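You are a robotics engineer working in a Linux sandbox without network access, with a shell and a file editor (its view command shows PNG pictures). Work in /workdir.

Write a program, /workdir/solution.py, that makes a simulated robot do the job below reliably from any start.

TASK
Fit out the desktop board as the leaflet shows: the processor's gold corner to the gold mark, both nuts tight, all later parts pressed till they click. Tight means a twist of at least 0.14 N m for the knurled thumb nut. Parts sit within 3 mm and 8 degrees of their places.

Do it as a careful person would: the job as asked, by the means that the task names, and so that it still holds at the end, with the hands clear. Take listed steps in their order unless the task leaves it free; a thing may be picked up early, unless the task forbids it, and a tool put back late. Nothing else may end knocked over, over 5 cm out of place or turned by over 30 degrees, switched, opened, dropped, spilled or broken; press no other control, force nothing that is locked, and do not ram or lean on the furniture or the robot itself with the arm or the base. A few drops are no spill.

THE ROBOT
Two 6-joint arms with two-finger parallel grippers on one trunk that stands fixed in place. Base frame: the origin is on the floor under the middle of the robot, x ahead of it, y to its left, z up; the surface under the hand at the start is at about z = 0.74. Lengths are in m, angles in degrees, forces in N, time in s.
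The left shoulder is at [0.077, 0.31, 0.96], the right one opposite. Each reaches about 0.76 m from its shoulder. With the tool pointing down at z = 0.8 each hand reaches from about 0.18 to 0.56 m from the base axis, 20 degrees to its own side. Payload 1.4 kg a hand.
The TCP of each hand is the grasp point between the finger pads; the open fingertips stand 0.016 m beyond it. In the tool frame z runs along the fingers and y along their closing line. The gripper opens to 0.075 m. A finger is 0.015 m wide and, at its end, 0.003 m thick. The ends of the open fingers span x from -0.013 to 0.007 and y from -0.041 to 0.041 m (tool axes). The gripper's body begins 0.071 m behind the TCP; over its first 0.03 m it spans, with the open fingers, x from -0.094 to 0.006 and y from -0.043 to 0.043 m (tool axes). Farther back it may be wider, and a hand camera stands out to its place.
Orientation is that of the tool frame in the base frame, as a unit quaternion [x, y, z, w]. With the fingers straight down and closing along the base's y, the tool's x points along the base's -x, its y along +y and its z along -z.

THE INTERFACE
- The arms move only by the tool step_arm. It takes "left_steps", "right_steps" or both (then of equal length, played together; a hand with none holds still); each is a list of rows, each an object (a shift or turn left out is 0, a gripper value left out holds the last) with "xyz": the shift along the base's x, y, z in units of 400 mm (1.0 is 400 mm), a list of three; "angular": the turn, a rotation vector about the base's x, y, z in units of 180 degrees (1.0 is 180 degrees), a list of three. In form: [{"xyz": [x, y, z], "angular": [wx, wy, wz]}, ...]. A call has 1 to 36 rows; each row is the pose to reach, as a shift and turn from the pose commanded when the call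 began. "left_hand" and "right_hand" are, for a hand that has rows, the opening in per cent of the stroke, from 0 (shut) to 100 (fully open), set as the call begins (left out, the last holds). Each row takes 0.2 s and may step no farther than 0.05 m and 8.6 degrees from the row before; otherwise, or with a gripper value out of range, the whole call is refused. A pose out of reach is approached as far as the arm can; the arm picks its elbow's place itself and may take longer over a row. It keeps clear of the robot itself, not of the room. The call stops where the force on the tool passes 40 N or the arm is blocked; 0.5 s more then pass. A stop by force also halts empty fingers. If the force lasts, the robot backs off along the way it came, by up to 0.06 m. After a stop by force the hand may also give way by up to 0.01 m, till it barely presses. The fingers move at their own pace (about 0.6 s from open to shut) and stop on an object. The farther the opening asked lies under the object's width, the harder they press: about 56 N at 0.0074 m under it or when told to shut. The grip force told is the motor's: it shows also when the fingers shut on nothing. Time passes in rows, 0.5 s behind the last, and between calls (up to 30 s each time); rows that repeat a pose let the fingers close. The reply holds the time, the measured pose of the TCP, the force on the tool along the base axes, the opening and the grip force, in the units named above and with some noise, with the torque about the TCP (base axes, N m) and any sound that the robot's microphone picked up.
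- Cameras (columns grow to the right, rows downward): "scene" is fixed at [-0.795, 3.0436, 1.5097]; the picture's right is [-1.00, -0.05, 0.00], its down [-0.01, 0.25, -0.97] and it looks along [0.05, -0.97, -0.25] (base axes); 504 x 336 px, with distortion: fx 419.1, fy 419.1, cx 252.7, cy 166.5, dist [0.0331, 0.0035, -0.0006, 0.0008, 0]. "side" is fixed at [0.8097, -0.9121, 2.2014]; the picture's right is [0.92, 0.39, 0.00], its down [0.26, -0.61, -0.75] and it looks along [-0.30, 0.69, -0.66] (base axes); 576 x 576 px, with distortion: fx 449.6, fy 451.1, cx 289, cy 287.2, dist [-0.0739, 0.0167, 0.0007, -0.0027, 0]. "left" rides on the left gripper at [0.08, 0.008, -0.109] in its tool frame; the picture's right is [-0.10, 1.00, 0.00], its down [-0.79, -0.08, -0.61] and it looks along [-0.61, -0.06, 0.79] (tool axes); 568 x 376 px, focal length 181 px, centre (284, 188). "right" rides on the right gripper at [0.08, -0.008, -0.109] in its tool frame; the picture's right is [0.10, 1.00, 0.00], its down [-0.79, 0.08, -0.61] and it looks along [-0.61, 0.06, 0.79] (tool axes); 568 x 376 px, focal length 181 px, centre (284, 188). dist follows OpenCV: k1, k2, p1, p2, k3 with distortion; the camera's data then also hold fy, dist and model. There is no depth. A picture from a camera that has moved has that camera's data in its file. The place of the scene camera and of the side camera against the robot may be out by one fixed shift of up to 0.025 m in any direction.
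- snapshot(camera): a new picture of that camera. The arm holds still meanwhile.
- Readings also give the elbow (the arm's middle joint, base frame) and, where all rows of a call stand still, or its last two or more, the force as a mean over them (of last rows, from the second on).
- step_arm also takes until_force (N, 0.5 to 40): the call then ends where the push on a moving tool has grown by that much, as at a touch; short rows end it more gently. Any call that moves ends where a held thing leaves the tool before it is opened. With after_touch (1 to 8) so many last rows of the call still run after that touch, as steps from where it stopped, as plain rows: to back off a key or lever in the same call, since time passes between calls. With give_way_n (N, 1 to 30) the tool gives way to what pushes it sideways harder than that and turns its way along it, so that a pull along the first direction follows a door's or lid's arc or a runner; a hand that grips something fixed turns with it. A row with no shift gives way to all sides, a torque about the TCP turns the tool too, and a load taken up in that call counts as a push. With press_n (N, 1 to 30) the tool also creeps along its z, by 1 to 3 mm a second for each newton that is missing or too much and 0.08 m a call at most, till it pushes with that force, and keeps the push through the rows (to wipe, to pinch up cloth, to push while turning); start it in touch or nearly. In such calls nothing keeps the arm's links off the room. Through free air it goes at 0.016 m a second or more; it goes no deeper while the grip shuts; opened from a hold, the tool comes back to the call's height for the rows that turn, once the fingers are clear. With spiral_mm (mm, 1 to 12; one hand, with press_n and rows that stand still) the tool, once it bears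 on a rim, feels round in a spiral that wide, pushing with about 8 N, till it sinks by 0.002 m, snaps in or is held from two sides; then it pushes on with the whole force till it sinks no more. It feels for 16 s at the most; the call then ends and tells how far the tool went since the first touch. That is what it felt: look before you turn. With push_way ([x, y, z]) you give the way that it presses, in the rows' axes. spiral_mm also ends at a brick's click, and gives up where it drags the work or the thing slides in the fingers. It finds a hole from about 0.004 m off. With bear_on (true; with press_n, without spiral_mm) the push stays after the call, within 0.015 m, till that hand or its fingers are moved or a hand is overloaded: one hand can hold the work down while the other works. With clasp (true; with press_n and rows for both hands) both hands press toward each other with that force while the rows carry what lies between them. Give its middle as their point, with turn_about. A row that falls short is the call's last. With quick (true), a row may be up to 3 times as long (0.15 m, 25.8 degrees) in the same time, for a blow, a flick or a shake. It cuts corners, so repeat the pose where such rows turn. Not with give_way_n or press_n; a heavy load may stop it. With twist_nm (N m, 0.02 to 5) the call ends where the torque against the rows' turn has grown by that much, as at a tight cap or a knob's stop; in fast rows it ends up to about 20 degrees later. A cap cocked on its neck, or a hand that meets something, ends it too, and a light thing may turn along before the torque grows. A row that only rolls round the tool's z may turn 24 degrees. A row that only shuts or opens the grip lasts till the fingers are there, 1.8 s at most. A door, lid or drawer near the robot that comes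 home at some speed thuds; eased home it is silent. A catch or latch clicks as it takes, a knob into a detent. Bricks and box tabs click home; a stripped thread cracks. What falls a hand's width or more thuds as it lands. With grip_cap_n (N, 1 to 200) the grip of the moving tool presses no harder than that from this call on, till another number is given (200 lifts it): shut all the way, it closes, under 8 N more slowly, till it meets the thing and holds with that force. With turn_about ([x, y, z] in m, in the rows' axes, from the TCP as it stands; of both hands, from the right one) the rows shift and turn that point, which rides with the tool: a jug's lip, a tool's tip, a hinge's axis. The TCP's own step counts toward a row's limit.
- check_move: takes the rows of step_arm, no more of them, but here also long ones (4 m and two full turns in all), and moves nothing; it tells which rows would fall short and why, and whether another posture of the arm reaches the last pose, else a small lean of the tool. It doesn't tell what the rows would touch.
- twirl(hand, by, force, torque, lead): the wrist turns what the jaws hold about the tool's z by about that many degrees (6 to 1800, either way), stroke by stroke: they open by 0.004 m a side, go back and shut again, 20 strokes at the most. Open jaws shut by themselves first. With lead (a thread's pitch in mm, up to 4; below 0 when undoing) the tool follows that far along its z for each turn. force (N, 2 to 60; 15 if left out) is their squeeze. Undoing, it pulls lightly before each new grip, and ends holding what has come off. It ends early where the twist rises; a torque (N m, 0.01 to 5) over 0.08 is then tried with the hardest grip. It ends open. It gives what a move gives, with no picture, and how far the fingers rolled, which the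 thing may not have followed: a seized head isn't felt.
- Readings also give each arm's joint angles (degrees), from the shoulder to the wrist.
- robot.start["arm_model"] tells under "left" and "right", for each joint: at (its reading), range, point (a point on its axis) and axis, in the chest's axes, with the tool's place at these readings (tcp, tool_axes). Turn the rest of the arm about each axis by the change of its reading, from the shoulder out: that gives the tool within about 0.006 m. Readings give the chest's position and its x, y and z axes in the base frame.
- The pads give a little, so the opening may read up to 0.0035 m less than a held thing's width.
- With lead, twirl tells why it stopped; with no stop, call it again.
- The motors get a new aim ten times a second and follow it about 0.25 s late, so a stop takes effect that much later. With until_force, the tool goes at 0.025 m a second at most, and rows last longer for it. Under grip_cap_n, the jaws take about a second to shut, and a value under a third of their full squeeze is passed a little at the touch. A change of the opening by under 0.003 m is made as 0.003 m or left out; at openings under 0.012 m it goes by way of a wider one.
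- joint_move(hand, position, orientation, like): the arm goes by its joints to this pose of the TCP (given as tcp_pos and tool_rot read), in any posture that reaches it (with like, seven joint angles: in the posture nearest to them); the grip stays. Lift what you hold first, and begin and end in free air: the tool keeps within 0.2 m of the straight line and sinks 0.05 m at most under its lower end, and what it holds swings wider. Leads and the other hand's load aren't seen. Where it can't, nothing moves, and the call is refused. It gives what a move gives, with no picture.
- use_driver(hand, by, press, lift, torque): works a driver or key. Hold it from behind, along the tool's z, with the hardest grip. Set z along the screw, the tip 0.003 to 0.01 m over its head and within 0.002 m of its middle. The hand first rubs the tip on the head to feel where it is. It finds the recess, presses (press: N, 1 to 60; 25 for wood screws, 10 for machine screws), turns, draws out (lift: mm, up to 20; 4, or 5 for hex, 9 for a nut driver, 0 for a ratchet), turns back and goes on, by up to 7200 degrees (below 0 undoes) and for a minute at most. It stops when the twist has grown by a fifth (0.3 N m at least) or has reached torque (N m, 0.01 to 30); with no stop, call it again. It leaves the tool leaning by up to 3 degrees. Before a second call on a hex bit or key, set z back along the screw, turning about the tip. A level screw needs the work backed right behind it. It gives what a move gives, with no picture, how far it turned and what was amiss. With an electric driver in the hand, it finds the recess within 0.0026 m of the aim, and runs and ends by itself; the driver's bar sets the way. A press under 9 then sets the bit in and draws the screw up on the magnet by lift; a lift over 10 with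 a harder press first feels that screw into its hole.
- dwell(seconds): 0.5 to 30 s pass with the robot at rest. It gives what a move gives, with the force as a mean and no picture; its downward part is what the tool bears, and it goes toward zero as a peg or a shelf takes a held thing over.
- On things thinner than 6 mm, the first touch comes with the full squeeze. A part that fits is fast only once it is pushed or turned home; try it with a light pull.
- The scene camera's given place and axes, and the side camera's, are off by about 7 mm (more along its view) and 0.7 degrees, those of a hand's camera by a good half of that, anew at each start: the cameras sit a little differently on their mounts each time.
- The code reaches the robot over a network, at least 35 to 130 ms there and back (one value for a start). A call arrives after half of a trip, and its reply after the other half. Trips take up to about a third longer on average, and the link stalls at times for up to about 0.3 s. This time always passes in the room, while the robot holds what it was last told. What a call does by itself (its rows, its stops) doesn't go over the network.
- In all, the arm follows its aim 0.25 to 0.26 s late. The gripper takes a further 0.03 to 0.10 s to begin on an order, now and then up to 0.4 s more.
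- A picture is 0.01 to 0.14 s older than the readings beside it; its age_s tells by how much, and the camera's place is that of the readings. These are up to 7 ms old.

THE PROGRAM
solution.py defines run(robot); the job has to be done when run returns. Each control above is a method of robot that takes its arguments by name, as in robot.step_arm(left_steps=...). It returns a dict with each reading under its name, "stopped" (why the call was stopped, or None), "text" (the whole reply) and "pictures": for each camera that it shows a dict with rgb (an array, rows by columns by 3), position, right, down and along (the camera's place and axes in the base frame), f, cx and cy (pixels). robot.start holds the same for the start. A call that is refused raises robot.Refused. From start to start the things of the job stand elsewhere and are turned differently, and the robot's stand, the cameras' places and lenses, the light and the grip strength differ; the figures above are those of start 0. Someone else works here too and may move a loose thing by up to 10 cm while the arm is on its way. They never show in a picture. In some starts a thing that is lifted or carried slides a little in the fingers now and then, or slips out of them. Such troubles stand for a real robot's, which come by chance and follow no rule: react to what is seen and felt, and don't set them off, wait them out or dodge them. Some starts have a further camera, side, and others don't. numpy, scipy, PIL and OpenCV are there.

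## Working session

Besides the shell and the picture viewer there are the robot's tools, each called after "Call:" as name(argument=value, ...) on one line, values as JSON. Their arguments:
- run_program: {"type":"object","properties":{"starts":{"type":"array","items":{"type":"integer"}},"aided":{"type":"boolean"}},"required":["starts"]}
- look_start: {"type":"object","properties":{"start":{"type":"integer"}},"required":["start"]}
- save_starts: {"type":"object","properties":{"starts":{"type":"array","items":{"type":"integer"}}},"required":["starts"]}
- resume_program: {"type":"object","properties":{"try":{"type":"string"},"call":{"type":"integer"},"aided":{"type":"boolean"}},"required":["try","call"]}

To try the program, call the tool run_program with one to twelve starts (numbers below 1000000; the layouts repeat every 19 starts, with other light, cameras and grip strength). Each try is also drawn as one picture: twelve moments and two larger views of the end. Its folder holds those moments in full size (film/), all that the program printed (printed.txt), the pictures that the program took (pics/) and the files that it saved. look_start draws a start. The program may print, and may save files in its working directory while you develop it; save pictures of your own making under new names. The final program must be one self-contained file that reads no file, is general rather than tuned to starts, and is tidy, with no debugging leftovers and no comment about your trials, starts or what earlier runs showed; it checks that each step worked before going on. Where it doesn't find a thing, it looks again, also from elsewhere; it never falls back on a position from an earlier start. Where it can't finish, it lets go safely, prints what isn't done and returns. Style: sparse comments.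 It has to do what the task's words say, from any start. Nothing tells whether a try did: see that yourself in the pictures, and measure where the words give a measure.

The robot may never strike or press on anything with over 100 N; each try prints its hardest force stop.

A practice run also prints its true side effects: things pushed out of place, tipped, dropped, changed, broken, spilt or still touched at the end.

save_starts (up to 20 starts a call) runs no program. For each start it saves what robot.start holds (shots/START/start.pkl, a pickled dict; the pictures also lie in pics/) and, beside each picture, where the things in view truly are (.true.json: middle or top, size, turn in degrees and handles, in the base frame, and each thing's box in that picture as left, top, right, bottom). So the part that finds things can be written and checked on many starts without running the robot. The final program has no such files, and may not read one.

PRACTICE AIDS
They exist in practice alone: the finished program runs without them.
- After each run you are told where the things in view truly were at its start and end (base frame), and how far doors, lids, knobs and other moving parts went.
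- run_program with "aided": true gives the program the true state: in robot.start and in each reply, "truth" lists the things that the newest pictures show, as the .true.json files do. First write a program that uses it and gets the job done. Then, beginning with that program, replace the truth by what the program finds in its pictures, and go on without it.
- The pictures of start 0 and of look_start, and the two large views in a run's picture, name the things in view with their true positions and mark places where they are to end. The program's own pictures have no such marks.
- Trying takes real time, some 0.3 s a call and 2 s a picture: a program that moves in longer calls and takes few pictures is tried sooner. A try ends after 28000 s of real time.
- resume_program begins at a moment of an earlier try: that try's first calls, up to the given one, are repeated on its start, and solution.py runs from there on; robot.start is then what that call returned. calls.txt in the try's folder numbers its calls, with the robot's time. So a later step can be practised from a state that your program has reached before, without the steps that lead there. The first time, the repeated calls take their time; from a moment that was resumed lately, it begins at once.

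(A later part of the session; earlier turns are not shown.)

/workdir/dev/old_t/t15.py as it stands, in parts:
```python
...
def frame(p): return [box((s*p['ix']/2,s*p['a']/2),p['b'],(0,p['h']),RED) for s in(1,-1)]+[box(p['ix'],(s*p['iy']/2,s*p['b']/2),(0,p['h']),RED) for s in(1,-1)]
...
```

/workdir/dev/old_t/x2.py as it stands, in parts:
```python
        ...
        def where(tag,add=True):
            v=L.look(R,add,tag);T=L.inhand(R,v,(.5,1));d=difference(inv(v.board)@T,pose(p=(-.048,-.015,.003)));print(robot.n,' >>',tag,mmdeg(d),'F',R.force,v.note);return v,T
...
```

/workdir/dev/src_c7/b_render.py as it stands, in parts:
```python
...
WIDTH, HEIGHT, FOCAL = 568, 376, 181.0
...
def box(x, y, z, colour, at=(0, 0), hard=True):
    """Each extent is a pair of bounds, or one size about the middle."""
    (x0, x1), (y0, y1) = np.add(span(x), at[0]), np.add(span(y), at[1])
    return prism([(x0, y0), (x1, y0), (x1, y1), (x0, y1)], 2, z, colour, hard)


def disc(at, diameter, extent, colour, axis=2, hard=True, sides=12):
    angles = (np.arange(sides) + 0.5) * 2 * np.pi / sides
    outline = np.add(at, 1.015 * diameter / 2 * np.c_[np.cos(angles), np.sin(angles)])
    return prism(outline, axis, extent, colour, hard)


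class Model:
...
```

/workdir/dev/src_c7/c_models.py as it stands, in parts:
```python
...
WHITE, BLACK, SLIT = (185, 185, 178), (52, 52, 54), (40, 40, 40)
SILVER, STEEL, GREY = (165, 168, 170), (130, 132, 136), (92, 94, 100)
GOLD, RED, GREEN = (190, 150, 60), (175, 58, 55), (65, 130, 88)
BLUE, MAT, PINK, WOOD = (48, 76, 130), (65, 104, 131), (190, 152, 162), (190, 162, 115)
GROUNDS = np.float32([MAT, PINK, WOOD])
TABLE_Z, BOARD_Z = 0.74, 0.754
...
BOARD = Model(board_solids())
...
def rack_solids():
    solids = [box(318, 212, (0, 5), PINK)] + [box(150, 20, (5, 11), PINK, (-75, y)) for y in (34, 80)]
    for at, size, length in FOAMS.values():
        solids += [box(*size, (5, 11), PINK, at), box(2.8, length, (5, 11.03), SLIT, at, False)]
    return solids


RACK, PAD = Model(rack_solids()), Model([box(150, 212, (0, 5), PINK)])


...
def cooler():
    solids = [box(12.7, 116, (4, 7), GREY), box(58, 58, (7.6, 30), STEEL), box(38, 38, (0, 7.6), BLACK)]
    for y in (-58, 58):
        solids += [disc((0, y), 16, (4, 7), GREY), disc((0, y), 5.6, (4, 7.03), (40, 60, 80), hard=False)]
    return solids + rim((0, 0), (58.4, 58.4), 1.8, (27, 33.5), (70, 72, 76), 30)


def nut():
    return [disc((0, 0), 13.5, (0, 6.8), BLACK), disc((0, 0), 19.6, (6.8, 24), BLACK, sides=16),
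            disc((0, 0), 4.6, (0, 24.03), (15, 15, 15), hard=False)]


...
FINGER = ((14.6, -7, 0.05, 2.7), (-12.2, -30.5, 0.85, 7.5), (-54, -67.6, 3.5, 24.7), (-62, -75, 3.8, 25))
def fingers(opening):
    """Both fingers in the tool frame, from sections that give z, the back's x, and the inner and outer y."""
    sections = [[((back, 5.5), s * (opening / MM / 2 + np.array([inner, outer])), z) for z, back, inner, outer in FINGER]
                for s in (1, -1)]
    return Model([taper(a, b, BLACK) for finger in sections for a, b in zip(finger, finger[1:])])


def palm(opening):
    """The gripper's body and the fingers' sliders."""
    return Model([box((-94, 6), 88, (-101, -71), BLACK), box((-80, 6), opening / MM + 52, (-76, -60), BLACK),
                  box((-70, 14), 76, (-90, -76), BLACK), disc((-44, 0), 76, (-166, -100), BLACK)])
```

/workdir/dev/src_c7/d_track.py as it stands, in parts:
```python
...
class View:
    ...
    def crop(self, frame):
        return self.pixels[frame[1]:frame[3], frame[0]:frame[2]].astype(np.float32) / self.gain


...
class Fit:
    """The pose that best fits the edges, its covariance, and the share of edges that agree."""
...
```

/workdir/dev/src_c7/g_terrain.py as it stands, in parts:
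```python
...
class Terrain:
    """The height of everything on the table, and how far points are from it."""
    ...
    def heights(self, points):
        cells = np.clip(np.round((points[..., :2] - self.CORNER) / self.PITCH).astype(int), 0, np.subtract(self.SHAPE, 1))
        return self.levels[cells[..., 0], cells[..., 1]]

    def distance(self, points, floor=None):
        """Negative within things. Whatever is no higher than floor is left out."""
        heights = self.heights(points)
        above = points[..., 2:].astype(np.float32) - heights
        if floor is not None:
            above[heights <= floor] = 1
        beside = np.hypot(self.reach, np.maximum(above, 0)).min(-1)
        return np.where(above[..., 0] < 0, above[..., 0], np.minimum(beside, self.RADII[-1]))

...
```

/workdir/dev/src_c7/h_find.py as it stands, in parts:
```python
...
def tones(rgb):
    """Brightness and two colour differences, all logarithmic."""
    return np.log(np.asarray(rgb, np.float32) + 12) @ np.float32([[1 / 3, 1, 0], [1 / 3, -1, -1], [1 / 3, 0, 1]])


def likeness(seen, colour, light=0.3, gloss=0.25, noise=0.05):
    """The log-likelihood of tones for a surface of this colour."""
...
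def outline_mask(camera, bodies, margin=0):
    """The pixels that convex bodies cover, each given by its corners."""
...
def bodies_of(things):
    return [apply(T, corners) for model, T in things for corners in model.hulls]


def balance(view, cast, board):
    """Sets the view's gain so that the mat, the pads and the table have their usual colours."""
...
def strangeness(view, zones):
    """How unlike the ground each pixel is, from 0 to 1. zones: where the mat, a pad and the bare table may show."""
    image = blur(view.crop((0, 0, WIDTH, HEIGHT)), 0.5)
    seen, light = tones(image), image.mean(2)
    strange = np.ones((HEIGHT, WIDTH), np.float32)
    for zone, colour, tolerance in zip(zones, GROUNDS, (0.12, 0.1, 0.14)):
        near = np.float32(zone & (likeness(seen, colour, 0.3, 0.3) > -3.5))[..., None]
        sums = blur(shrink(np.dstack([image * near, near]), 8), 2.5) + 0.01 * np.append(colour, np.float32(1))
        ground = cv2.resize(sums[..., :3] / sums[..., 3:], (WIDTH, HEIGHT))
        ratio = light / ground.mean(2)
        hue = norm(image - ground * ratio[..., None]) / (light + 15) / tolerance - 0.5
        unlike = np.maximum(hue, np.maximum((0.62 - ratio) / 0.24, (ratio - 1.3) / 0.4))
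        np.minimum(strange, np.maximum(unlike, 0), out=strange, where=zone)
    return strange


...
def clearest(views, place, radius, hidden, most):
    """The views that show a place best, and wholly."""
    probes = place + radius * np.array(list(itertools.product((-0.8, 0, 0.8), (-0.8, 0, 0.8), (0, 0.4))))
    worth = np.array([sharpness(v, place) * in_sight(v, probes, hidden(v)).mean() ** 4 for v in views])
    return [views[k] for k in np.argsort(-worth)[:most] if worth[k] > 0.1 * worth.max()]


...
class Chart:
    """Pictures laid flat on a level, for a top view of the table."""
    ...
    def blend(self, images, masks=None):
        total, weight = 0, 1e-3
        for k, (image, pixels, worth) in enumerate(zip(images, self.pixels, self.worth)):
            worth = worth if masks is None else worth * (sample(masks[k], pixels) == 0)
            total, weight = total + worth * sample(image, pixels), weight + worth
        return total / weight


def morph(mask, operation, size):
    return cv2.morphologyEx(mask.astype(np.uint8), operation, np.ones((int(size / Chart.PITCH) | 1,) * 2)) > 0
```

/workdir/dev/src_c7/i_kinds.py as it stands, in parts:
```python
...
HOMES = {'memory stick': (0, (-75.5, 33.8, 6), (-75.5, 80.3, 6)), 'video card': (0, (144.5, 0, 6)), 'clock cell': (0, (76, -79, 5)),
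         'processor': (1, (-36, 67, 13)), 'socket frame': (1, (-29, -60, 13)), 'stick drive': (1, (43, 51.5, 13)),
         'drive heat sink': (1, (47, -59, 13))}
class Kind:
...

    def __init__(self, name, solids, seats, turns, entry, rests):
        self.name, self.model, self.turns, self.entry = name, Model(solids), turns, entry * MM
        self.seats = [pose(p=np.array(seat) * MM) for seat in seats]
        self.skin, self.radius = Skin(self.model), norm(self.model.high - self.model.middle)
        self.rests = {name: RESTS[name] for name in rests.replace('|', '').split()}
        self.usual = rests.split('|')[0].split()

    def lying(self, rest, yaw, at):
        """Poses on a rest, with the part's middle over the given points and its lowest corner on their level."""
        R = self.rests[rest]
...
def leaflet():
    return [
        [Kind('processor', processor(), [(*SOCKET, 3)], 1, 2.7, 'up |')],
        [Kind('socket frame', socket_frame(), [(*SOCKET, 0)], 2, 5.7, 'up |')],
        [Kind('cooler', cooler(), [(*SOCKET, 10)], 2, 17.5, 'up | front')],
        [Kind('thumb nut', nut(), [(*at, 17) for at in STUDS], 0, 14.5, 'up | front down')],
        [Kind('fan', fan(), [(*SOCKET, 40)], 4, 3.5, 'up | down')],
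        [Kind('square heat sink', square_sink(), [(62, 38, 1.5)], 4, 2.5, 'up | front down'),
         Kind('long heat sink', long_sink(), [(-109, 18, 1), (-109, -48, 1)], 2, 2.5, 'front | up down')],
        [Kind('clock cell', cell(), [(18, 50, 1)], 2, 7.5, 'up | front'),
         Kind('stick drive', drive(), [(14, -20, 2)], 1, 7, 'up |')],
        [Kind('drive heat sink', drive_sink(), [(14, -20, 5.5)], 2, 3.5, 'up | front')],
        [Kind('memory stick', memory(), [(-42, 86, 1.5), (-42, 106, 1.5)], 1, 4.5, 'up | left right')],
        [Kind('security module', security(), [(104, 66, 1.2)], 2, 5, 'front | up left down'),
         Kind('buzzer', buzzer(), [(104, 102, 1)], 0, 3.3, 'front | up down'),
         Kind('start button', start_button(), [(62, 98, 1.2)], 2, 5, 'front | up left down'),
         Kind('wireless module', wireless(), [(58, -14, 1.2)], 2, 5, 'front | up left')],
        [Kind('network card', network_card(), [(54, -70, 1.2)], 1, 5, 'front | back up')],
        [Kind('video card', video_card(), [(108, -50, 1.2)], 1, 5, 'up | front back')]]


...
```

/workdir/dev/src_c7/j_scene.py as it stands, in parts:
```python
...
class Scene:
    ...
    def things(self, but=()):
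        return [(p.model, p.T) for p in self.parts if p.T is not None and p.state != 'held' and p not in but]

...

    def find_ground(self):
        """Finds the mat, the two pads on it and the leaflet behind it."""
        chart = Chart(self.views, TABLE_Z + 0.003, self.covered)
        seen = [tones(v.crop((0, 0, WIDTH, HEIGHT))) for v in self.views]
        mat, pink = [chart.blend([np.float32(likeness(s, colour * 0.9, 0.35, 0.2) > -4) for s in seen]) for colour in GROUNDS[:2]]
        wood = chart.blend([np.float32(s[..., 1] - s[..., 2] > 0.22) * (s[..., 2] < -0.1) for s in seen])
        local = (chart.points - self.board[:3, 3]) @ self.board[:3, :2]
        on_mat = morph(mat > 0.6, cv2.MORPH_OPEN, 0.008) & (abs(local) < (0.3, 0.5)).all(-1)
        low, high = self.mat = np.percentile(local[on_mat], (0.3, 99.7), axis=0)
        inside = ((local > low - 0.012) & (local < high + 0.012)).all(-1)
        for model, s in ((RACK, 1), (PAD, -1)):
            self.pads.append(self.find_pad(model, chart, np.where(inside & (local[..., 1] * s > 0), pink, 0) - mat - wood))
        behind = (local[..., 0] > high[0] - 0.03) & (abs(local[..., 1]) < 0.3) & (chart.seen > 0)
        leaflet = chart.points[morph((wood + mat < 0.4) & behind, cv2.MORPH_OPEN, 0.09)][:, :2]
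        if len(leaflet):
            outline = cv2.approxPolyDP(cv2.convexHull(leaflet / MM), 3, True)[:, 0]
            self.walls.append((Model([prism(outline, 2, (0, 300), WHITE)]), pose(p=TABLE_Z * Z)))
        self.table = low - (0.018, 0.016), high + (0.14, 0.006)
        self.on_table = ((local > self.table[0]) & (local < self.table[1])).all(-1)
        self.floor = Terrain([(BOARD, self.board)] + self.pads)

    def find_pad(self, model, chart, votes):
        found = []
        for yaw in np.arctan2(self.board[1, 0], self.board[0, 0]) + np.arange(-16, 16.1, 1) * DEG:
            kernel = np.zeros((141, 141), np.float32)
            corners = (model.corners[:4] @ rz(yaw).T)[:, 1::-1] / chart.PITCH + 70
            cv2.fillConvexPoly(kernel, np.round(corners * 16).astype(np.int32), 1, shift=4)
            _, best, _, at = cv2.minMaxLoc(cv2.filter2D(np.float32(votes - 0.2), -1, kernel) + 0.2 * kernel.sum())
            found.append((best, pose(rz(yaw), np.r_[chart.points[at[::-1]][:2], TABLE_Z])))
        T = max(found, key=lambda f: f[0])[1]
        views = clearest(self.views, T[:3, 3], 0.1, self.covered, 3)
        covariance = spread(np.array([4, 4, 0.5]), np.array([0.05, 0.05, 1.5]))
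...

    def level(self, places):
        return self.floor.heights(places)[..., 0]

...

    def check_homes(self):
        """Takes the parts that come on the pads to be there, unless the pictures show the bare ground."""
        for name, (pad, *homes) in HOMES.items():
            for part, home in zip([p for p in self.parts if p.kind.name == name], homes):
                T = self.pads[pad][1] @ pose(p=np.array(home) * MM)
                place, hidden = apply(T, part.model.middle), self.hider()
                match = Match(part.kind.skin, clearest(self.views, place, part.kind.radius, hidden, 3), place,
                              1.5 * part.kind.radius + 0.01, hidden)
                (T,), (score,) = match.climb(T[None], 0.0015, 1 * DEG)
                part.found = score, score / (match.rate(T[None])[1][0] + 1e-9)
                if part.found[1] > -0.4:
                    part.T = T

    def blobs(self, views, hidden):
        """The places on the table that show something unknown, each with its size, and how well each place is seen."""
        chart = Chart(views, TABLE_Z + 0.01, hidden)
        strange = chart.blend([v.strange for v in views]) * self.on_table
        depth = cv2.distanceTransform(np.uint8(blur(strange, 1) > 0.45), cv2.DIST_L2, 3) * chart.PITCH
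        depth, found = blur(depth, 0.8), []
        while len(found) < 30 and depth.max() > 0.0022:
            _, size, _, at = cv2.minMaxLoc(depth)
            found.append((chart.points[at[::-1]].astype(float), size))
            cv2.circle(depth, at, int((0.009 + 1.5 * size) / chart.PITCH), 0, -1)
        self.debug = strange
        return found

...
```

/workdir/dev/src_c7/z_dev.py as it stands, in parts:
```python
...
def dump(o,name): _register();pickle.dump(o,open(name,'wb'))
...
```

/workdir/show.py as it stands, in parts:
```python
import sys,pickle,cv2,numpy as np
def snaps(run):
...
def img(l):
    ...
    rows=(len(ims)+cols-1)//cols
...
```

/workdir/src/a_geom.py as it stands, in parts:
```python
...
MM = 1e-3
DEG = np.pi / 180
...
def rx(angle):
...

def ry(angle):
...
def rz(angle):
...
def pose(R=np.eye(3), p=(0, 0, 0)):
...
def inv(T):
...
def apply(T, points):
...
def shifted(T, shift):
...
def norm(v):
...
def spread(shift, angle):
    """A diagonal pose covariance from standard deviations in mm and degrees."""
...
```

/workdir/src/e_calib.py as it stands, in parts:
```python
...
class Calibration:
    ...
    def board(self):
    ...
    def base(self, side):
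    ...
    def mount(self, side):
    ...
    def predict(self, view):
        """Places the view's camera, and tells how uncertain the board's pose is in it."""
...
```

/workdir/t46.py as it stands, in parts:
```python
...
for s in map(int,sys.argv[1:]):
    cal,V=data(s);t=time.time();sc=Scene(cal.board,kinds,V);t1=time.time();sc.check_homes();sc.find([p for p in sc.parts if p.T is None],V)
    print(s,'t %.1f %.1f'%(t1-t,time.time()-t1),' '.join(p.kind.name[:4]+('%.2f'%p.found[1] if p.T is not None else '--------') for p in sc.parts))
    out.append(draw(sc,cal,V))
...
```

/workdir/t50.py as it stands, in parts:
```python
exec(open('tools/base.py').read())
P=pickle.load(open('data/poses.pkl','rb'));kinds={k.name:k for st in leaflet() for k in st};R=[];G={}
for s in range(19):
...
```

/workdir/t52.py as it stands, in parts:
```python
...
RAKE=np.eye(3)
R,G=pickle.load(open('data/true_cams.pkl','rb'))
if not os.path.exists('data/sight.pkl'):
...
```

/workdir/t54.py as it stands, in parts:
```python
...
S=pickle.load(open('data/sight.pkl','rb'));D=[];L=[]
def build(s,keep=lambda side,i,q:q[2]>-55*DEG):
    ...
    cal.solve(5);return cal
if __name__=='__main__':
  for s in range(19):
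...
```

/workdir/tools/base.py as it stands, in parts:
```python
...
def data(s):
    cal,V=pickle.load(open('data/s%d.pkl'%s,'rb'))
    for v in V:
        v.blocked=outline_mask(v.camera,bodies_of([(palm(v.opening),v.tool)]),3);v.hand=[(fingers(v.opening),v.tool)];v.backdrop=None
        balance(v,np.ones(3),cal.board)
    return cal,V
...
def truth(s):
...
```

```bash
cd /workdir; mkdir -p data/old; cp data/s[0-9]*.pkl data/poses.pkl data/old/; cat > t55.py <<'EOF'
exec(open('t54.py').read().replace("if __name__=='__main__':","if 0:"))
R,G=pickle.load(open('data/true_cams.pkl','rb'));P=pickle.load(open('data/old/poses.pkl','rb'))
for s in range(19):
    old,V=pickle.load(open('data/old/s%d.pkl'%s,'rb'));cal=build(s);keep=[];out=[]
    for i,v in enumerate(V):
        cov=cal.predict(v);v.blocked=outline_mask(v.camera,bodies_of([(palm(v.opening),v.tool)]),3);v.hand=[(fingers(v.opening),v.tool)];balance(v,np.ones(3),cal.board)
        f=Fit(BOARD,cal.board,cov*(6 if v.q[2]>-55*DEG else 50),[v],v.hand,rounds=(2,1,1))
        out.append('%.2f/%d'%(f.share,f.count))
        if f.share>.5 and f.count>60: v.camera=cal.board@inv(f.T)@v.camera;v.tool=v.camera@inv(cal.mount(v.side))
        elif v.q[2]<-55*DEG: out[-1]+='X';continue
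        v.blocked=v.hand=v.backdrop=v.strange=None;keep.append(v)
    print(s,' '.join(out[5:9]+out[14:]))
    D=cal.board@inv(old.nominal['board']@np.eye(4))
    P[s]=[(n,cal.board@inv(S[s][0])@G[s]@T,sh) for n,T,sh in P[s]]
    pickle.dump((cal,keep),open('data/s%d.pkl'%s,'wb'))
pickle.dump(P,open('data/poses.pkl','wb'))
EOF
time python3 t55.py; python3 - <<'EOF'
exec(open('/workdir/tools/base.py').read())
import collections
for t in sorted(truth(5),key=lambda t:t['name']): print({k:v for k,v in t.items() if k!='box'})
EOF
```

```text
0 0.86/374 0.79/342 0.92/398 0.82/357 0.93/404 0.83/360 0.37/81 0.83/362
1 0.90/392 0.88/382 0.84/182 0.91/393 0.90/389 0.90/392 0.85/367 0.87/376
2 0.89/385 0.88/384 0.32/137X 0.19/81 0.85/371 0.88/380 0.78/340 0.85/369
3 0.92/401 0.88/381 0.20/54X 0.86/372 0.93/402 0.90/391 0.94/407 0.87/378
4 0.92/401 0.86/373 0.87/380 0.87/378 0.90/392 0.85/367 0.91/395 0.83/359
5 0.87/376 0.85/370 0.59/198 0.83/362 0.88/384 0.85/369 0.76/331 0.82/356
6 0.93/402 0.84/366 0.85/303 0.83/361 0.87/378 0.82/355 0.92/399 0.81/351
7 0.88/383 0.83/360 0.85/213 0.89/385 0.94/409 0.87/377 0.30/132X 0.83/361
8 0.93/402 0.88/380 0.70/303 0.84/364 0.93/403 0.80/347 0.89/388 0.87/378
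9 0.83/362 0.79/343 0.83/362 0.82/357 0.87/376 0.85/368 0.91/394 0.84/363
10 0.81/354 0.86/373 0.87/249 0.84/364 0.81/351 0.82/356 0.82/354 0.83/360
11 0.91/394 0.87/379 0.87/357 0.84/363 0.92/397 0.80/346 0.81/353 0.83/360
12 0.86/372 0.82/358 0.78/286 0.77/336 0.77/336 0.80/347 0.86/374 0.81/352
13 0.89/387 0.84/366 0.66/80 0.89/388 0.89/386 0.80/346 0.85/371 0.86/373
14 0.88/381 0.86/374 0.84/98 0.86/374 0.88/383 0.82/355 0.92/402 0.85/371
15 0.93/403 0.90/390 0.85/283 0.82/355 0.89/388 0.91/394 0.86/371 0.83/360
16 0.91/394 0.84/365 0.90/389 0.83/359 0.93/405 0.85/370 0.90/391 0.81/351
17 0.85/371 0.81/350 0.86/230 0.85/367 0.89/387 0.87/376 0.90/390 0.85/367
18 0.83/360 0.87/379 0.80/268 0.85/370 0.83/363 0.89/386 0.83/360 0.82/358
{'name': 'cooler fan', 'centre': [0.656, -0.292, 0.747], 'size': [0.058, 0.058, 0.015], 'yaw': 92.0, 'tilt': 0, 'foot_top_z': [0.74, 0.755]}
{'name': 'desktop processor', 'centre': [0.42, -0.32, 0.756], 'size': [0.04, 0.04, 0.007], 'yaw': -103.0, 'tilt': 0, 'foot_top_z': [0.753, 0.76]}
{'name': 'drive heat sink', 'centre': [0.472, -0.461, 0.758], 'size': [0.08, 0.022, 0.011], 'yaw': -103.0, 'tilt': 0, 'foot_top_z': [0.753, 0.764]}
{'name': 'fast network card', 'centre': [0.365, -0.031, 0.745], 'size': [0.069, 0.016, 0.054], 'yaw': 127.0, 'tilt': 90, 'foot_top_z': [0.733, 0.757]}
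{'name': 'finned cooler', 'centre': [0.59, -0.433, 0.757], 'size': [0.132, 0.062, 0.034], 'yaw': 91.0, 'tilt': 0, 'foot_top_z': [0.74, 0.774]}
{'name': 'knurled thumb nut', 'centre': [0.641, -0.228, 0.752], 'size': [0.02, 0.02, 0.024], 'yaw': 175.0, 'tilt': 0, 'foot_top_z': [0.74, 0.764]}
{'name': 'knurled thumb nut', 'centre': [0.509, -0.238, 0.752], 'size': [0.02, 0.02, 0.024], 'yaw': -97.0, 'tilt': 0, 'foot_top_z': [0.74, 0.764]}
{'name': 'long heat sink', 'centre': [0.73, -0.439, 0.747], 'size': [0.056, 0.014, 0.024], 'yaw': -24.0, 'tilt': 90, 'foot_top_z': [0.74, 0.754]}
{'name': 'long heat sink', 'centre': [0.349, 0.17, 0.752], 'size': [0.056, 0.014, 0.024], 'yaw': 102.0, 'tilt': 90, 'foot_top_z': [0.745, 0.759]}
{'name': 'red memory stick', 'centre': [0.438, 0.294, 0.763], 'size': [0.007, 0.133, 0.034], 'yaw': -95.0, 'tilt': 0, 'foot_top_z': [0.746, 0.78]}
{'name': 'red memory stick', 'centre': [0.434, 0.248, 0.763], 'size': [0.007, 0.133, 0.034], 'yaw': -95.0, 'tilt': 0, 'foot_top_z': [0.746, 0.78]}
{'name': 'socket frame', 'centre': [0.398, -0.445, 0.757], 'size': [0.058, 0.074, 0.008], 'yaw': -103.0, 'tilt': 0, 'foot_top_z': [0.753, 0.761]}
{'name': 'square heat sink', 'centre': [0.602, 0.283, 0.752], 'size': [0.036, 0.036, 0.015], 'yaw': -18.0, 'tilt': 0, 'foot_top_z': [0.745, 0.76]}
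{'name': 'stick drive', 'centre': [0.495, -0.353, 0.755], 'size': [0.08, 0.022, 0.004], 'yaw': -103.0, 'tilt': 0, 'foot_top_z': [0.753, 0.757]}
{'name': 'twin fan video card', 'centre': [0.643, 0.197, 0.781], 'size': [0.147, 0.017, 0.07], 'yaw': -95.0, 'tilt': 0, 'foot_top_z': [0.746, 0.816]}
{'name': 'wireless module', 'centre': [0.529, 0.22, 0.749], 'size': [0.03, 0.009, 0.032], 'yaw': 138.0, 'tilt': 90, 'foot_top_z': [0.745, 0.754]}
real	0m38.178s
user	0m38.477s
sys	0m1.357s
```

```bash
cd /workdir; python3 - <<'EOF'
p='src/h_find.py';s=open(p).read()
s=s.replace("likeness(seen, colour, 0.3, 0.3) > -3.5","likeness(seen, colour, 0.3, 0.12, 0.04) > -3.5")
s+='''

def best_place(chart, votes, yaws, boxes):
    """The pose at which rectangles, each with its x and y bounds and a weight, cover the most votes."""
    half, found = int(norm(abs(np.array([b[:2] for b in boxes])).max(2)).max() / chart.PITCH) + 2, []
    for yaw in yaws:
        kernel = np.zeros((2 * half + 1,) * 2, np.float32)
        for (a, b), (c, d), weight in boxes:
            corners = np.array([(a, c), (b, c), (b, d), (a, d)]) @ rz(yaw)[1::-1, :2].T / chart.PITCH + half
            cv2.fillConvexPoly(kernel, np.round(corners * 16).astype(np.int32), weight, shift=4)
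        _, best, _, at = cv2.minMaxLoc(cv2.filter2D(np.float32(votes), -1, kernel, borderType=cv2.BORDER_CONSTANT))
        found.append((best / abs(kernel).sum(), pose(rz(yaw), np.r_[chart.points[at[::-1]][:2], TABLE_Z])))
    return max(found, key=lambda f: f[0])[1]
'''
open(p,'w').write(s)
p='src/c_models.py';s=open(p).read()
s=s.replace("RACK, PAD = Model(rack_solids()), Model([box(150, 212, (0, 5), PINK)])","RACK, PAD = Model(rack_solids()), Model([box(150, 212, (0, 5), PINK)])\nLEAFLET = Model([box((-2, 150), 426, (0, 300), WHITE)])")
open(p,'w').write(s)
p='src/j_scene.py';s=open(p).read()
a=s.index('    def find_ground(');b=s.index('    def level(')
s=s[:a]+'''    def find_ground(self):
        """Finds the mat, the two pads on it with the parts that come on them, and the leaflet behind."""
        chart = Chart(self.views, TABLE_Z + 0.003, self.covered)
        seen = [tones(v.crop((0, 0, WIDTH, HEIGHT))) for v in self.views]
        mat, pink = [chart.blend([np.float32(likeness(s, colour * 0.9, 0.35, 0.2) > -4) for s in seen]) for colour in GROUNDS[:2]]
        wood = [np.clip(-s[..., 2] / 0.07 - 1, -1, 1) for s in seen]
        local = (chart.points - self.board[:3, 3]) @ self.board[:3, :2]
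        on_mat = morph(mat > 0.6, cv2.MORPH_OPEN, 0.008) & (abs(local) < (0.3, 0.5)).all(-1)
        low, high = self.mat = np.percentile(local[on_mat], (0.3, 99.7), axis=0)
        inside = ((local > low - 0.012) & (local < high + 0.012)).all(-1)
        yaws = np.arctan2(self.board[1, 0], self.board[0, 0]) + np.arange(-16, 16.1, 1) * DEG
        bare = mat + np.maximum(chart.blend(wood), 0)
        for model, s in ((RACK, 1), (PAD, -1)):
            votes = np.where(inside & (local[..., 1] * s > 0), pink, 0) - bare
            T = best_place(chart, votes, yaws, [(*np.c_[model.low, model.high][:2], 1)])
            views = clearest(self.views, T[:3, 3], 0.1, self.covered, 3)
            covariance = spread(np.array([4, 4, 0.5]), np.array([0.05, 0.05, 1.5]))
            self.pads.append((model, Fit(model, T, covariance, views, lambda v: v.hand, rounds=(2, 1, 1)).T))
        for name, (pad, *homes) in HOMES.items():
            for part, home in zip([p for p in self.parts if p.kind.name == name], homes):
                part.T = self.pads[pad][1] @ pose(p=np.array(home) * MM)
        bodies = bodies_of(self.things())
        votes = chart.blend(wood, [outline_mask(v.camera, bodies, 3) for v in self.views])
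        votes *= (local[..., 0] > high[0] + 0.004) & (abs(local[..., 1]) < 0.36)
        edge = [((-0.025, 0.05), (-0.24, 0.24), 1), ((0, 0.05), (-0.21, 0.21), -1)]
        self.walls.append((LEAFLET, best_place(chart, votes, yaws, edge)))
        self.table = low - (0.03, 0.03), high + (0.16, 0.012)
        self.on_table = ((local > self.table[0]) & (local < self.table[1])).all(-1)
        self.floor = Terrain([(BOARD, self.board)] + self.pads)

'''+s[b:]
a=s.index('    def check_homes(');b=s.index('    def blobs(')
s=s[:a]+s[b:]
open(p,'w').write(s)
p='t46.py';s=open(p).read()
s=s.replace("sc.check_homes();","").replace("if p.T is not None else '--------') for p in sc.parts)","if p.T is not None else '--------') for p in sc.parts if p.kind.name not in HOMES)")
open(p,'w').write(s)
EOF
python3 t46.py 0 5 9 14
```

```text
0 t 2.1 7.8 cool0.92 thum0.42 thum0.38 fan0.70 squa0.33 long0.75 long0.78 secu0.67 buzz0.37 star0.66 wire0.85 netw0.80
5 t 1.7 7.2 cool0.92 thum0.31 thum0.34 fan0.71 squa0.85 long0.78 long0.65 secu0.74 buzz0.61 star0.86 wire0.66 netw0.79
9 t 1.8 7.1 cool0.89 thum0.49 thum0.19 fan0.39 squa0.88 long0.82 long0.59 secu0.67 buzz0.38 star0.75 wire0.84 netw0.74
14 t 1.8 7.0 cool0.89 thum0.86 thum0.45 fan0.52 squa0.73 long-------- long-------- secu0.74 buzz0.61 star0.84 wire0.61 netw0.79
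```

View /workdir/v/a.png

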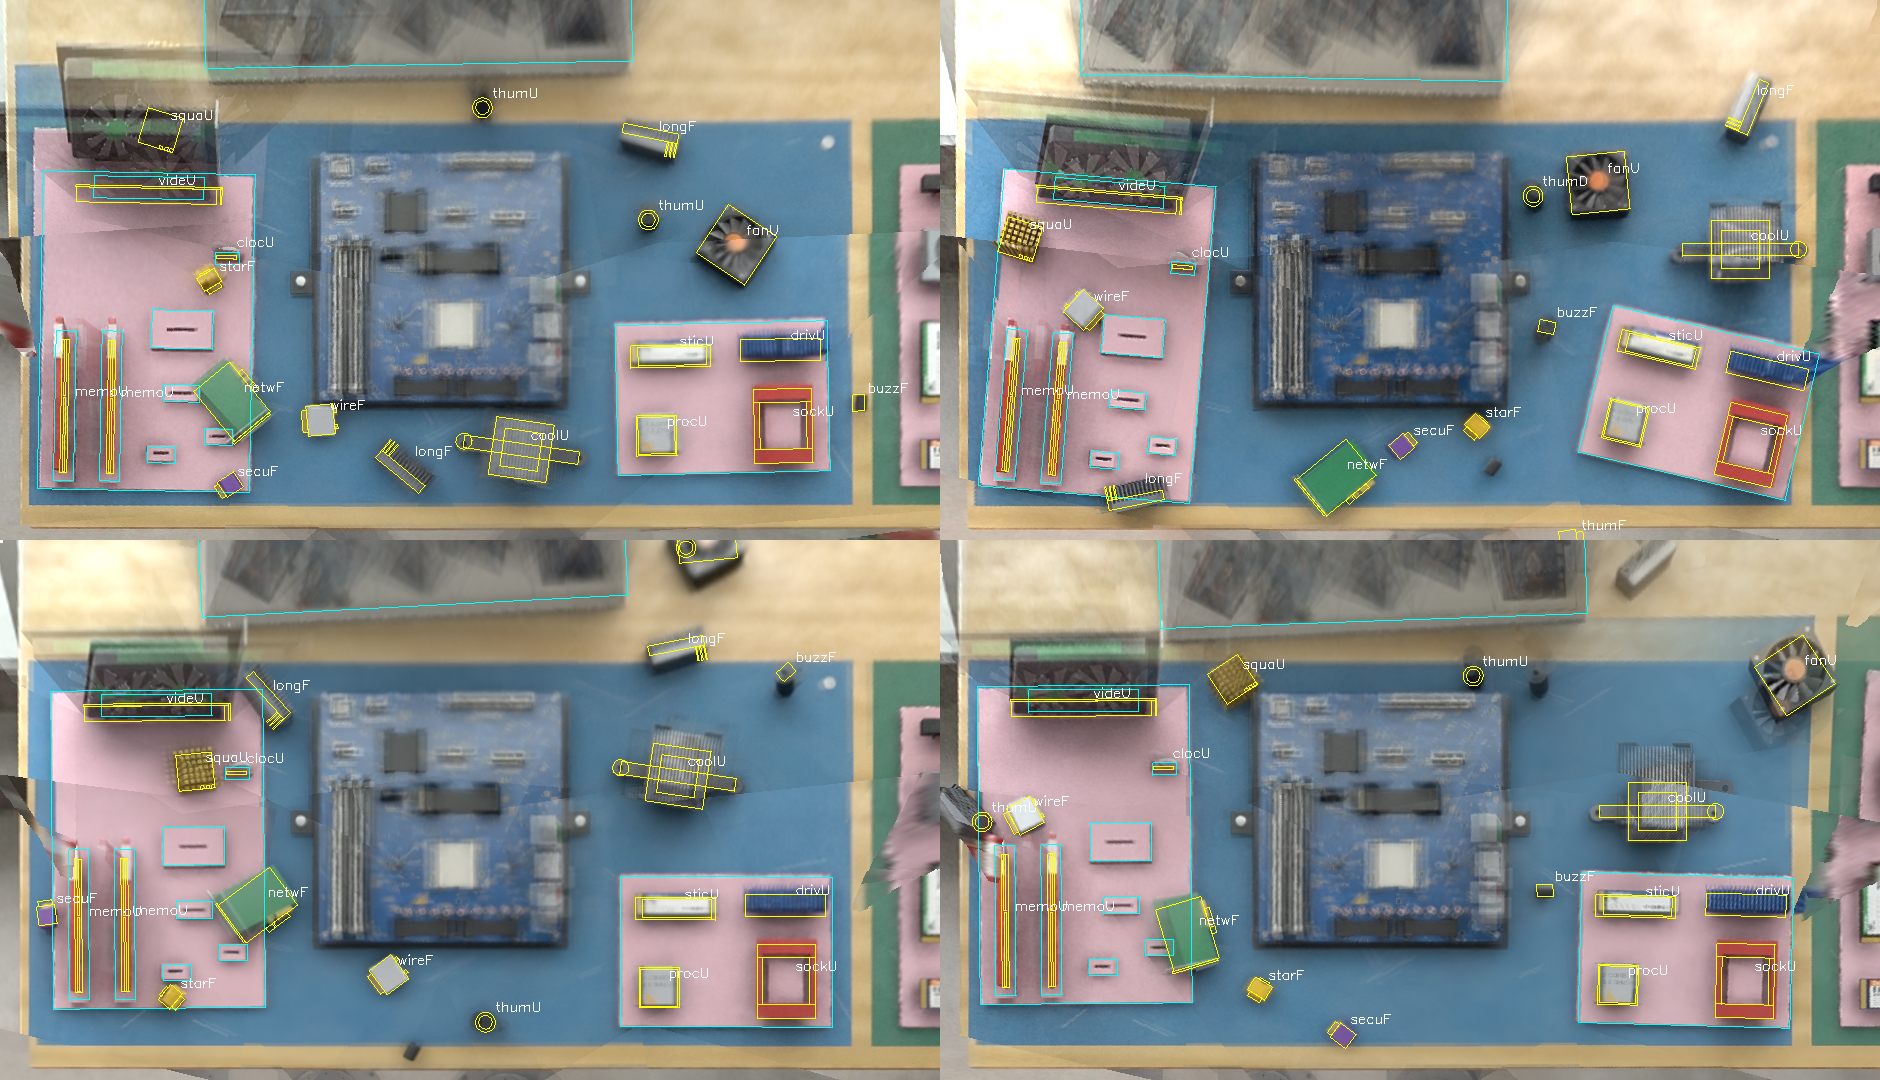

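```bash
cd /workdir
python3 - <<'EOF'
exec(open('/workdir/tools/base.py').read())
for s in range(19):
    cal,V=pickle.load(open('data/s%d.pkl'%s,'rb'));b=cal.board
    print(s,(b[:2,3]*1e3).round(),'yaw %.1f'%(np.arctan2(b[1,0],b[0,0])/DEG),end=' | ')
    print(' '.join('%s(%d,%d)%s'%(t['name'].split()[-2 if 'sink' in t['name'] else -1][:4],t['centre'][0]*1e3,t['centre'][1]*1e3,'' if t['tilt']==0 else 'T%d'%t['tilt']) for t in sorted(truth(s),key=lambda t:t['name']) if t['name'] in('cooler fan','finned cooler','knurled thumb nut','long heat sink','square heat sink')))
EOF
```

```text
0 [561.  25.] yaw 0.0 | fan(595,-271) cool(392,-56) nut(735,-17) nut(620,-183) heat(702,-184)T90 heat(376,62)T90 heat(712,308)
1 [562. -75.] yaw -0.0 | fan(742,-361) cool(572,-335) nut(698,-263) nut(363,-155) heat(585,-241)T90 heat(362,-2)T90 heat(573,325)T9
2 [511. -26.] yaw -0.1 | fan(778,-393) cool(639,-194) nut(666,84) nut(603,-347) heat(637,-406)T90 heat(282,268)T90 heat(609,147)T7
3 [513. -74.] yaw 0.0 | fan(683,-307) cool(541,-313) nut(713,-474) nut(613,-233) heat(519,-443)T90 heat(336,-34)T90
4 [512. -24.] yaw 0.0 | fan(607,-365) cool(517,-298) nut(361,-86) nut(429,-184) heat(634,-234)T90 heat(290,264)T103 heat(497,352)
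5 [562. -74.] yaw -0.1 | fan(656,-292) cool(590,-433) nut(641,-228) nut(509,-238) heat(730,-439)T90 heat(349,170)T90 heat(602,283)
6 [511. -75.] yaw -0.1 | fan(518,-364) cool(325,-126) nut(575,-282) nut(651,-232) heat(641,-305)T90 heat(289,153)T87 heat(661,240)
7 [ 511. -125.] yaw 0.1 | fan(721,-413) cool(516,-372) nut(292,-268) nut(558,-483) heat(590,-363)T90 heat(330,-19)T90 heat(518,276)
8 [512. -26.] yaw -0.1 | fan(623,-277) cool(536,-275) nut(686,-194) nut(690,-238) heat(566,-425)T90 heat(326,63)T90 heat(556,361)
9 [512. -76.] yaw 0.1 | fan(787,-340) cool(556,-312) nut(647,-420) nut(310,-120) heat(683,-311)T90 heat(631,100)T97 heat(559,171)
10 [512. -74.] yaw 0.1 | fan(620,-386) cool(520,-363) nut(298,-117) nut(786,-314) heat(561,-483)T90 heat(349,-73)T90 heat(686,270)
11 [612. -23.] yaw 0.0 | fan(787,-341) cool(630,-323) nut(704,-344) nut(421,1) heat(618,-446)T90 heat(381,265)T90 heat(428,90)
12 [512. -25.] yaw -0.1 | fan(534,-410) cool(553,-256) nut(651,93) nut(342,-125) heat(633,-248)T90 heat(286,83)T90 heat(501,342)
13 [562. -75.] yaw -0.1 | fan(718,-366) cool(559,-340) nut(400,-154) nut(693,-289) heat(666,-479)T90 heat(602,85)T90 heat(561,327)T10
14 [511. -74.] yaw 0.0 | fan(621,-468) cool(520,-351) nut(647,-234) nut(653,-169) heat(769,-340)T90 heat(520,338)T81 heat(649,72)T7
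15 [561. -75.] yaw 0.0 | fan(613,-428) cool(604,-304) nut(680,-327) nut(704,-79) heat(390,-113)T90 heat(783,232)T90 heat(557,282)
16 [561.  25.] yaw 0.0 | fan(723,-344) cool(638,-205) nut(461,-120) nut(705,-79) heat(534,-304)T90 heat(406,274)T90 heat(574,389)
17 [ 562. -125.] yaw -0.1 | fan(733,-416) cool(572,-387) nut(397,-50) nut(569,-288) heat(675,-529)T90 heat(702,-55)T79 heat(557,41)T2
18 [562. -77.] yaw -0.1 | fan(646,-466) cool(765,-460) nut(547,-292) nut(651,-270) heat(623,-381)T90 heat(753,216)T90 heat(537,283)
```

```bash
cd /workdir; python3 - <<'EOF'
p='src/g_terrain.py';s=open(p).read()
a=s.index('    def distance(self');
s=s[:a]+'''    def distance(self, points):
        """Negative within things."""
        above = points[..., 2:].astype(np.float32) - self.heights(points)
        beside = np.hypot(self.reach, np.maximum(above, 0)).min(-1)
        return np.where(above[..., 0] < 0, above[..., 0], np.minimum(beside, self.RADII[-1]))

    def clearance(self, poses, balls):
        """The least distance of balls, given as x, y, z and radius, at each of the poses."""
        return (self.distance(apply(poses, balls[..., :3])) - balls[..., 3]).min(-1)


def finger_outline():
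    z, back, inner, outer = np.array(FINGER)[::-1].T
    points = []
    for level in (15, 11, 7, 2, -4, -12, -21, -31, -42, -54):
        rear = np.interp(level, z, back)
        for x in np.linspace(rear, 5.5, 3 + int(-rear / 22)):
            for y in (np.interp(level, z, inner), np.interp(level, z, outer))[7 < level < 15:]:
                points += [(x, s * y, level, 0) for s in (1, -1)]
    return np.array(points) * MM


def body_outline():
    """The gripper's body, the camera with its bracket, and the wrist."""
    points = [(x, y, -71, 0) for x in np.linspace(-94, 6, 6) for y in np.linspace(-43, 43, 5)]
    points += [(x, y, -101, 0) for x in (-94, -44, 6) for y in (-44, 0, 44)]
    points += [(87, 0, -118, 19), (62, 0, -133, 10), (35, 0, -149, 10), (8, 0, -160, 14)]
    points += [(-44 + 24 * np.cos(a), 24 * np.sin(a), z, 16) for a in np.arange(6) * np.pi / 3 for z in (-125, -165, -200)]
    return np.array(points) * MM


FINGER_BALLS, BODY_BALLS = finger_outline(), body_outline()
SLIDER_BALLS = MM * np.array([(x, y, z, 0) for x in (-78, -50, -22, 6) for y in (-26, 26) for z in (-62, -76)])


def opened(balls, opening):
    return balls + np.sign(balls) * (0, 0.5, 0, 0) * np.asarray(opening)[..., None, None]


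def hand_balls(opening):
    return np.vstack([opened(FINGER_BALLS, opening), opened(SLIDER_BALLS, opening), BODY_BALLS])


def hand_distance(points, opening):
    """How far points in the tool frame are from the fingers, and from the rest of the hand."""
    x, y, z = np.moveaxis(points, -1, 0) / np.float32(MM)
    y = abs(y)
    gap = y - opening / MM / 2
    outer = np.maximum(5.3 - 0.18 * z, 2.5 - 0.41 * z)
    finger = np.max([x - 5.5, 0.66 * z - 0.75 * x - 14.9, z - 15, -76 - z, -gap, gap - outer], 0)
    body = np.max([x - 14, -94 - x, np.minimum(y - 44, gap - 26), z + 60, -230 - z], 0)
    camera = np.max([x - 106, -x, y - 20, z + 99, -175 - z], 0)
    return finger * MM, np.minimum(body, camera) * MM
'''
open(p,'w').write(s)
p='src/i_kinds.py';s=open(p).read()
s=s.replace("def __init__(self, name, solids, seats, turns, entry, rests):","def __init__(self, name, solids, seats, turns, entry, rests, body=None):")
s=s.replace('''        self.usual = rests.split('|')[0].split()
''','''        self.usual = rests.split('|')[0].split()
        self.body = body or [solid for solid in solids if solid.hard]
        self.twins = pose(rz(np.arange(turns or 24) * 2 * np.pi / (turns or 24)))
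''')
s=s.replace("1, 2.7, 'up |')","1, 2.7, 'up |', [box(40, 40, (0, 7), SILVER)])").replace("2, 5.7, 'up |')","2, 5.7, 'up |', [box(74, 58, (0, 8), RED)])")
s=s.replace("4, 2.5, 'up | front down')","4, 2.5, 'up | front down', [box(36, 36, (0, 15), GOLD)])").replace("2, 2.5, 'front | up down')","2, 2.5, 'front | up down', [box(14, 56, (0, 24), GREY)])")
open(p,'w').write(s)
p='src/c_models.py';s=open(p).read()
s=s.replace("[box(12.7, 116, (4, 7), GREY), box(58, 58, (7.6, 30), STEEL),","[box(58, 58, (7.6, 30), STEEL), box(12.7, 116, (4, 7), GREY),")
s=s.replace("[disc((0, 0), 13.5, (0, 6.8), BLACK), disc((0, 0), 19.6, (6.8, 24), BLACK, sides=16),","[disc((0, 0), 19.6, (6.8, 24), BLACK, sides=16), disc((0, 0), 13.5, (0, 6.8), BLACK),")
open(p,'w').write(s)
EOF
cat > src/k_grasp.py <<'EOF'


# ---------------------------------------------------------------- ways to hold a part

ANCHOR = np.array([-1, 0, 12]) * MM
WIDEST = 0.066


def finger_face():
    """Points of a finger's inner face as x, setback and z. The pad's come first, then a guard around it."""
    pad = [(x, 0, z) for z in np.arange(13.6, -9, -2) for x in np.arange(4.5, -8, -2.4)]
    guard = [(x, 1.3, z) for z in np.arange(17, -13, -5) for x in (8, 0.88 * z - 23)] + [(x, 1.3, 17) for x in (-4, 0, 4)]
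    guard += [(x, 1.3 - 0.05 * (z + 12), z) for z in np.arange(-12, -60, -9) for x in np.linspace(7, 0.88 * z - 22, 5)]
    return np.array(pad + guard) * MM, len(pad)


def anchors(low, high, narrow):
    """Places for the fingertip on a face: along its middle lines, at its corners and along its long edges."""
    insets = np.array([-1, 1.5, 4, 7, 12]) * MM
    middle, half = (low + high) / 2, (high - low) / 2
    steps = [[s * (h - inset) for inset in insets if inset < h - MM for s in (1, -1)] * (not thin)
             for h, thin in zip(half, narrow)]
    places = [(0, 0)] + [(u, 0) for u in steps[0]] + [(0, v) for v in steps[1]]
    places += [(u, v) for u in steps[0][2:8] for v in steps[1][2:8] if abs(half[0] - abs(u) - half[1] + abs(v)) < MM]
    for k in (0, 1):
        if half[k] > 0.025:
            places += [(along, across)[::1 - 2 * k] for along in half[k] * np.array([-0.6, 0.6]) for across in steps[1 - k][2::]]
    return middle + np.array(places)


class Grasps:
    """Poses of a part in the tool frame, each with the fingers' distance and a cost."""

    def __init__(self, G, width, cost):
        self.G, self.width, self.cost = G, width, cost

    def __getitem__(self, index):
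        return Grasps(self.G[index], self.width[index], self.cost[index])

    def __len__(self):
        return len(self.cost)


def grasps_of(kind):
    corners = kind.body[0].corners
    low, high = corners.min(0), corners.max(0)
    round_about = np.argmax(abs(kind.body[0].normals[-1])) if len(corners) > 16 else None
    found = []
    for axis in np.flatnonzero(high - low < WIDEST):
        across = [(axis + 1) % 3, (axis + 2) % 3]
        narrow = [round_about not in (None, axis, k) for k in across]
        places = np.tile((low + high) / 2, (len(anchors(low[across], high[across], narrow)), 1))
        places[:, across] = anchors(low[across], high[across], narrow)
        square = np.roll(np.eye(3), axis - 1, 0) @ ry(np.arange(0, 360, 5) * DEG)
        square = np.vstack([square, square @ rz(np.pi)])
        for lean in kind.leans if axis == 0 else [0]:
            R = (square[square[:, 2, 2] < -0.2] if lean else square) @ rx(lean * DEG)
            tools = pose(R[:, None], places - (R @ ANCHOR)[:, None]).reshape(-1, 4, 4)
            found.append(close_on(kind, tools, abs(lean) / 12))
    return Grasps(*[np.concatenate(a) for a in zip(*found)])


def close_on(kind, tools, extra):
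    """Shuts the fingers from poses in the part's frame, and keeps the grasps that hold."""
    face, pads = finger_face()
    origins, way = np.float32(apply(tools, face * (1, 0, 1))), np.float32(tools[:, :3, 1])
    sides = np.full((2,) + origins.shape[:2], -1, np.float32)
    for solid in kind.body:
        slope = (way @ np.float32(solid.normals.T) + np.float32(1e-7)).T[..., None]
        crossings = np.moveaxis(np.float32(solid.offsets) - origins @ np.float32(solid.normals.T), -1, 0) / slope
        ends = np.where(slope > 0, crossings, 1).min(0), np.where(slope < 0, -crossings, 1).min(0)
        np.maximum(sides, np.array(ends) - np.float32(face[:, 1]), out=sides, where=ends[0] + ends[1] > 0)
    stops = sides.max(2)
    touch = (sides[..., :pads] > stops[..., None] - 0.001) & (stops[..., None] > -1)
    count, width = touch.sum(2), stops.sum(0)
    spots = touch @ face[:pads] / np.maximum(count, 1)[..., None]
    slant = (norm(spots[0] - spots[1]) - 0.002) / np.maximum(width, MM)
    G = inv(shifted(tools, way * (stops[0] - stops[1])[:, None] / 2))
    depth = np.minimum(0.0146 - face[:pads, 2], np.minimum(0.009 - face[:pads, 0], face[:pads, 0] + 0.012))
    hold = np.minimum((touch * depth).max(2).min(0), 0.007)
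    keep = (count.min(0) >= 4) & (hold > 0.0025) & (slant < 0.5) & (width < WIDEST)
    G, width, spots = G[keep], width[keep], spots.mean(0)[keep]
    lever = norm((apply(G, kind.model.middle) - spots) * (1, 0, 1))
    cost = extra + 10 / count.min(0)[keep] + ((0.007 - hold[keep]) / 0.003) ** 2 + lever / 0.04 + 2 * np.maximum(slant[keep], 0)
    outline = np.vstack([kind.model.corners[::1 + len(kind.model.corners) // 60], kind.skin.points[::12]])
    keep = hand_distance(apply(G, outline), width[:, None])[1].min(1) > 0.004
    return G[keep], width[keep], cost[keep]
EOF
python3 - <<'EOF'
p='/workdir/src/i_kinds.py';s=open(p).read()
s=s.replace("rests, body=None):","rests, body=None, leans=(0,)):").replace("        self.body = body or [solid for solid in solids if solid.hard]","        self.body, self.leans = body or [solid for solid in solids if solid.hard], leans")
open(p,'w').write(s)
EOF
cat > t56.py <<'EOF'
exec(open('tools/base.py').read())
for st in leaflet():
  for k in st:
    t=time.time();g=grasps_of(k);ax=abs(g.G[:,1,:3]).argmax(1)
    print(k.name,len(g),'%.2fs'%(time.time()-t),[(a,(ax==a).sum(),round(g.cost[ax==a].min(),2),np.unique((g.width[ax==a]*1e3).round())) for a in np.unique(ax)])
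EOF
python3 t56.py | sed 's/np.int64//g;s/np.float64//g;s/array//g'
```

```text
processor 10016 0.29s [((0), (2652), (0.31), ([40.], dtype=float32)), ((1), (2652), (0.31), ([40.], dtype=float32)), ((2), (4712), (0.17), ([7.], dtype=float32))]
socket frame 10976 0.37s [((1), (3084), (0.41), ([58.], dtype=float32)), ((2), (7892), (0.33), ([8.], dtype=float32))]
cooler 11934 4.61s [((0), (4886), (0.19), ([58., 59., 62.], dtype=float32)), ((1), (4146), (0.33), ([58., 59., 62.], dtype=float32)), ((2), (2902), (0.33), ([22., 26., 30., 31., 34.], dtype=float32))]
thumb nut 5840 0.43s [((0), (1256), (0.37), ([20.], dtype=float32)), ((1), (1256), (0.37), ([20.], dtype=float32)), ((2), (3328), (0.33), ([24.], dtype=float32))]
fan 18314 0.47s [((0), (4712), (0.23), ([58.], dtype=float32)), ((1), (4712), (0.23), ([58.], dtype=float32)), ((2), (8890), (0.33), ([15.], dtype=float32))]
square heat sink 11832 0.26s [((0), (3560), (0.18), ([36.], dtype=float32)), ((1), (3560), (0.18), ([36.], dtype=float32)), ((2), (4712), (0.18), ([15.], dtype=float32))]
long heat sink 14136 0.31s [((0), (6152), (0.16), ([14.], dtype=float32)), ((1), (3272), (0.16), ([56.], dtype=float32)), ((2), (4712), (0.24), ([24.], dtype=float32))]
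clock cell 4696 0.15s [((0), (3944), (0.19), ([3.], dtype=float32)), ((1), (376), (1.29), ([20.], dtype=float32)), ((2), (376), (1.29), ([20.], dtype=float32))]
stick drive 5960 0.32s [((0), (1224), (0.96), ([19., 22.], dtype=float32)), ((2), (4736), (0.18), ([2., 3., 4.], dtype=float32))]
drive heat sink 10023 0.22s [((0), (4374), (0.3), ([22.], dtype=float32)), ((2), (5649), (0.16), ([11.], dtype=float32))]
memory stick 6945 0.59s [((1), (5292), (0.15), ([7.], dtype=float32)), ((2), (1653), (0.65), ([30., 34.], dtype=float32))]
security module 7916 0.34s [((0), (4136), (0.2), ([8.], dtype=float32)), ((1), (2388), (0.34), ([18.], dtype=float32)), ((2), (1392), (1.25), ([19., 24.], dtype=float32))]
buzzer 4704 0.12s [((0), (944), (0.42), ([12.], dtype=float32)), ((1), (944), (0.42), ([12.], dtype=float32)), ((2), (2816), (0.41), ([16.], dtype=float32))]
start button 7962 0.59s [((0), (3282), (0.19), ([12.], dtype=float32)), ((1), (2980), (0.28), ([20.], dtype=float32)), ((2), (1700), (1.12), ([16., 17., 22.], dtype=float32))]
wireless module 7644 0.80s [((0), (4712), (0.15), ([9.], dtype=float32)), ((1), (2680), (0.23), ([30.], dtype=float32)), ((2), (252), (1.43), ([27., 30., 32., 35.], dtype=float32))]
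network card 6087 0.83s [((0), (5284), (0.16), ([ 2., 16.], dtype=float32)), ((1), (4), (2.18), ([2.], dtype=float32)), ((2), (799), (1.19), ([47., 48., 49., 52., 53.], dtype=float32))]
video card 6214 0.66s [((0), (5450), (0.35), ([ 2., 17.], dtype=float32)), ((2), (764), (1.1), ([63., 64., 65.], dtype=float32))]
```

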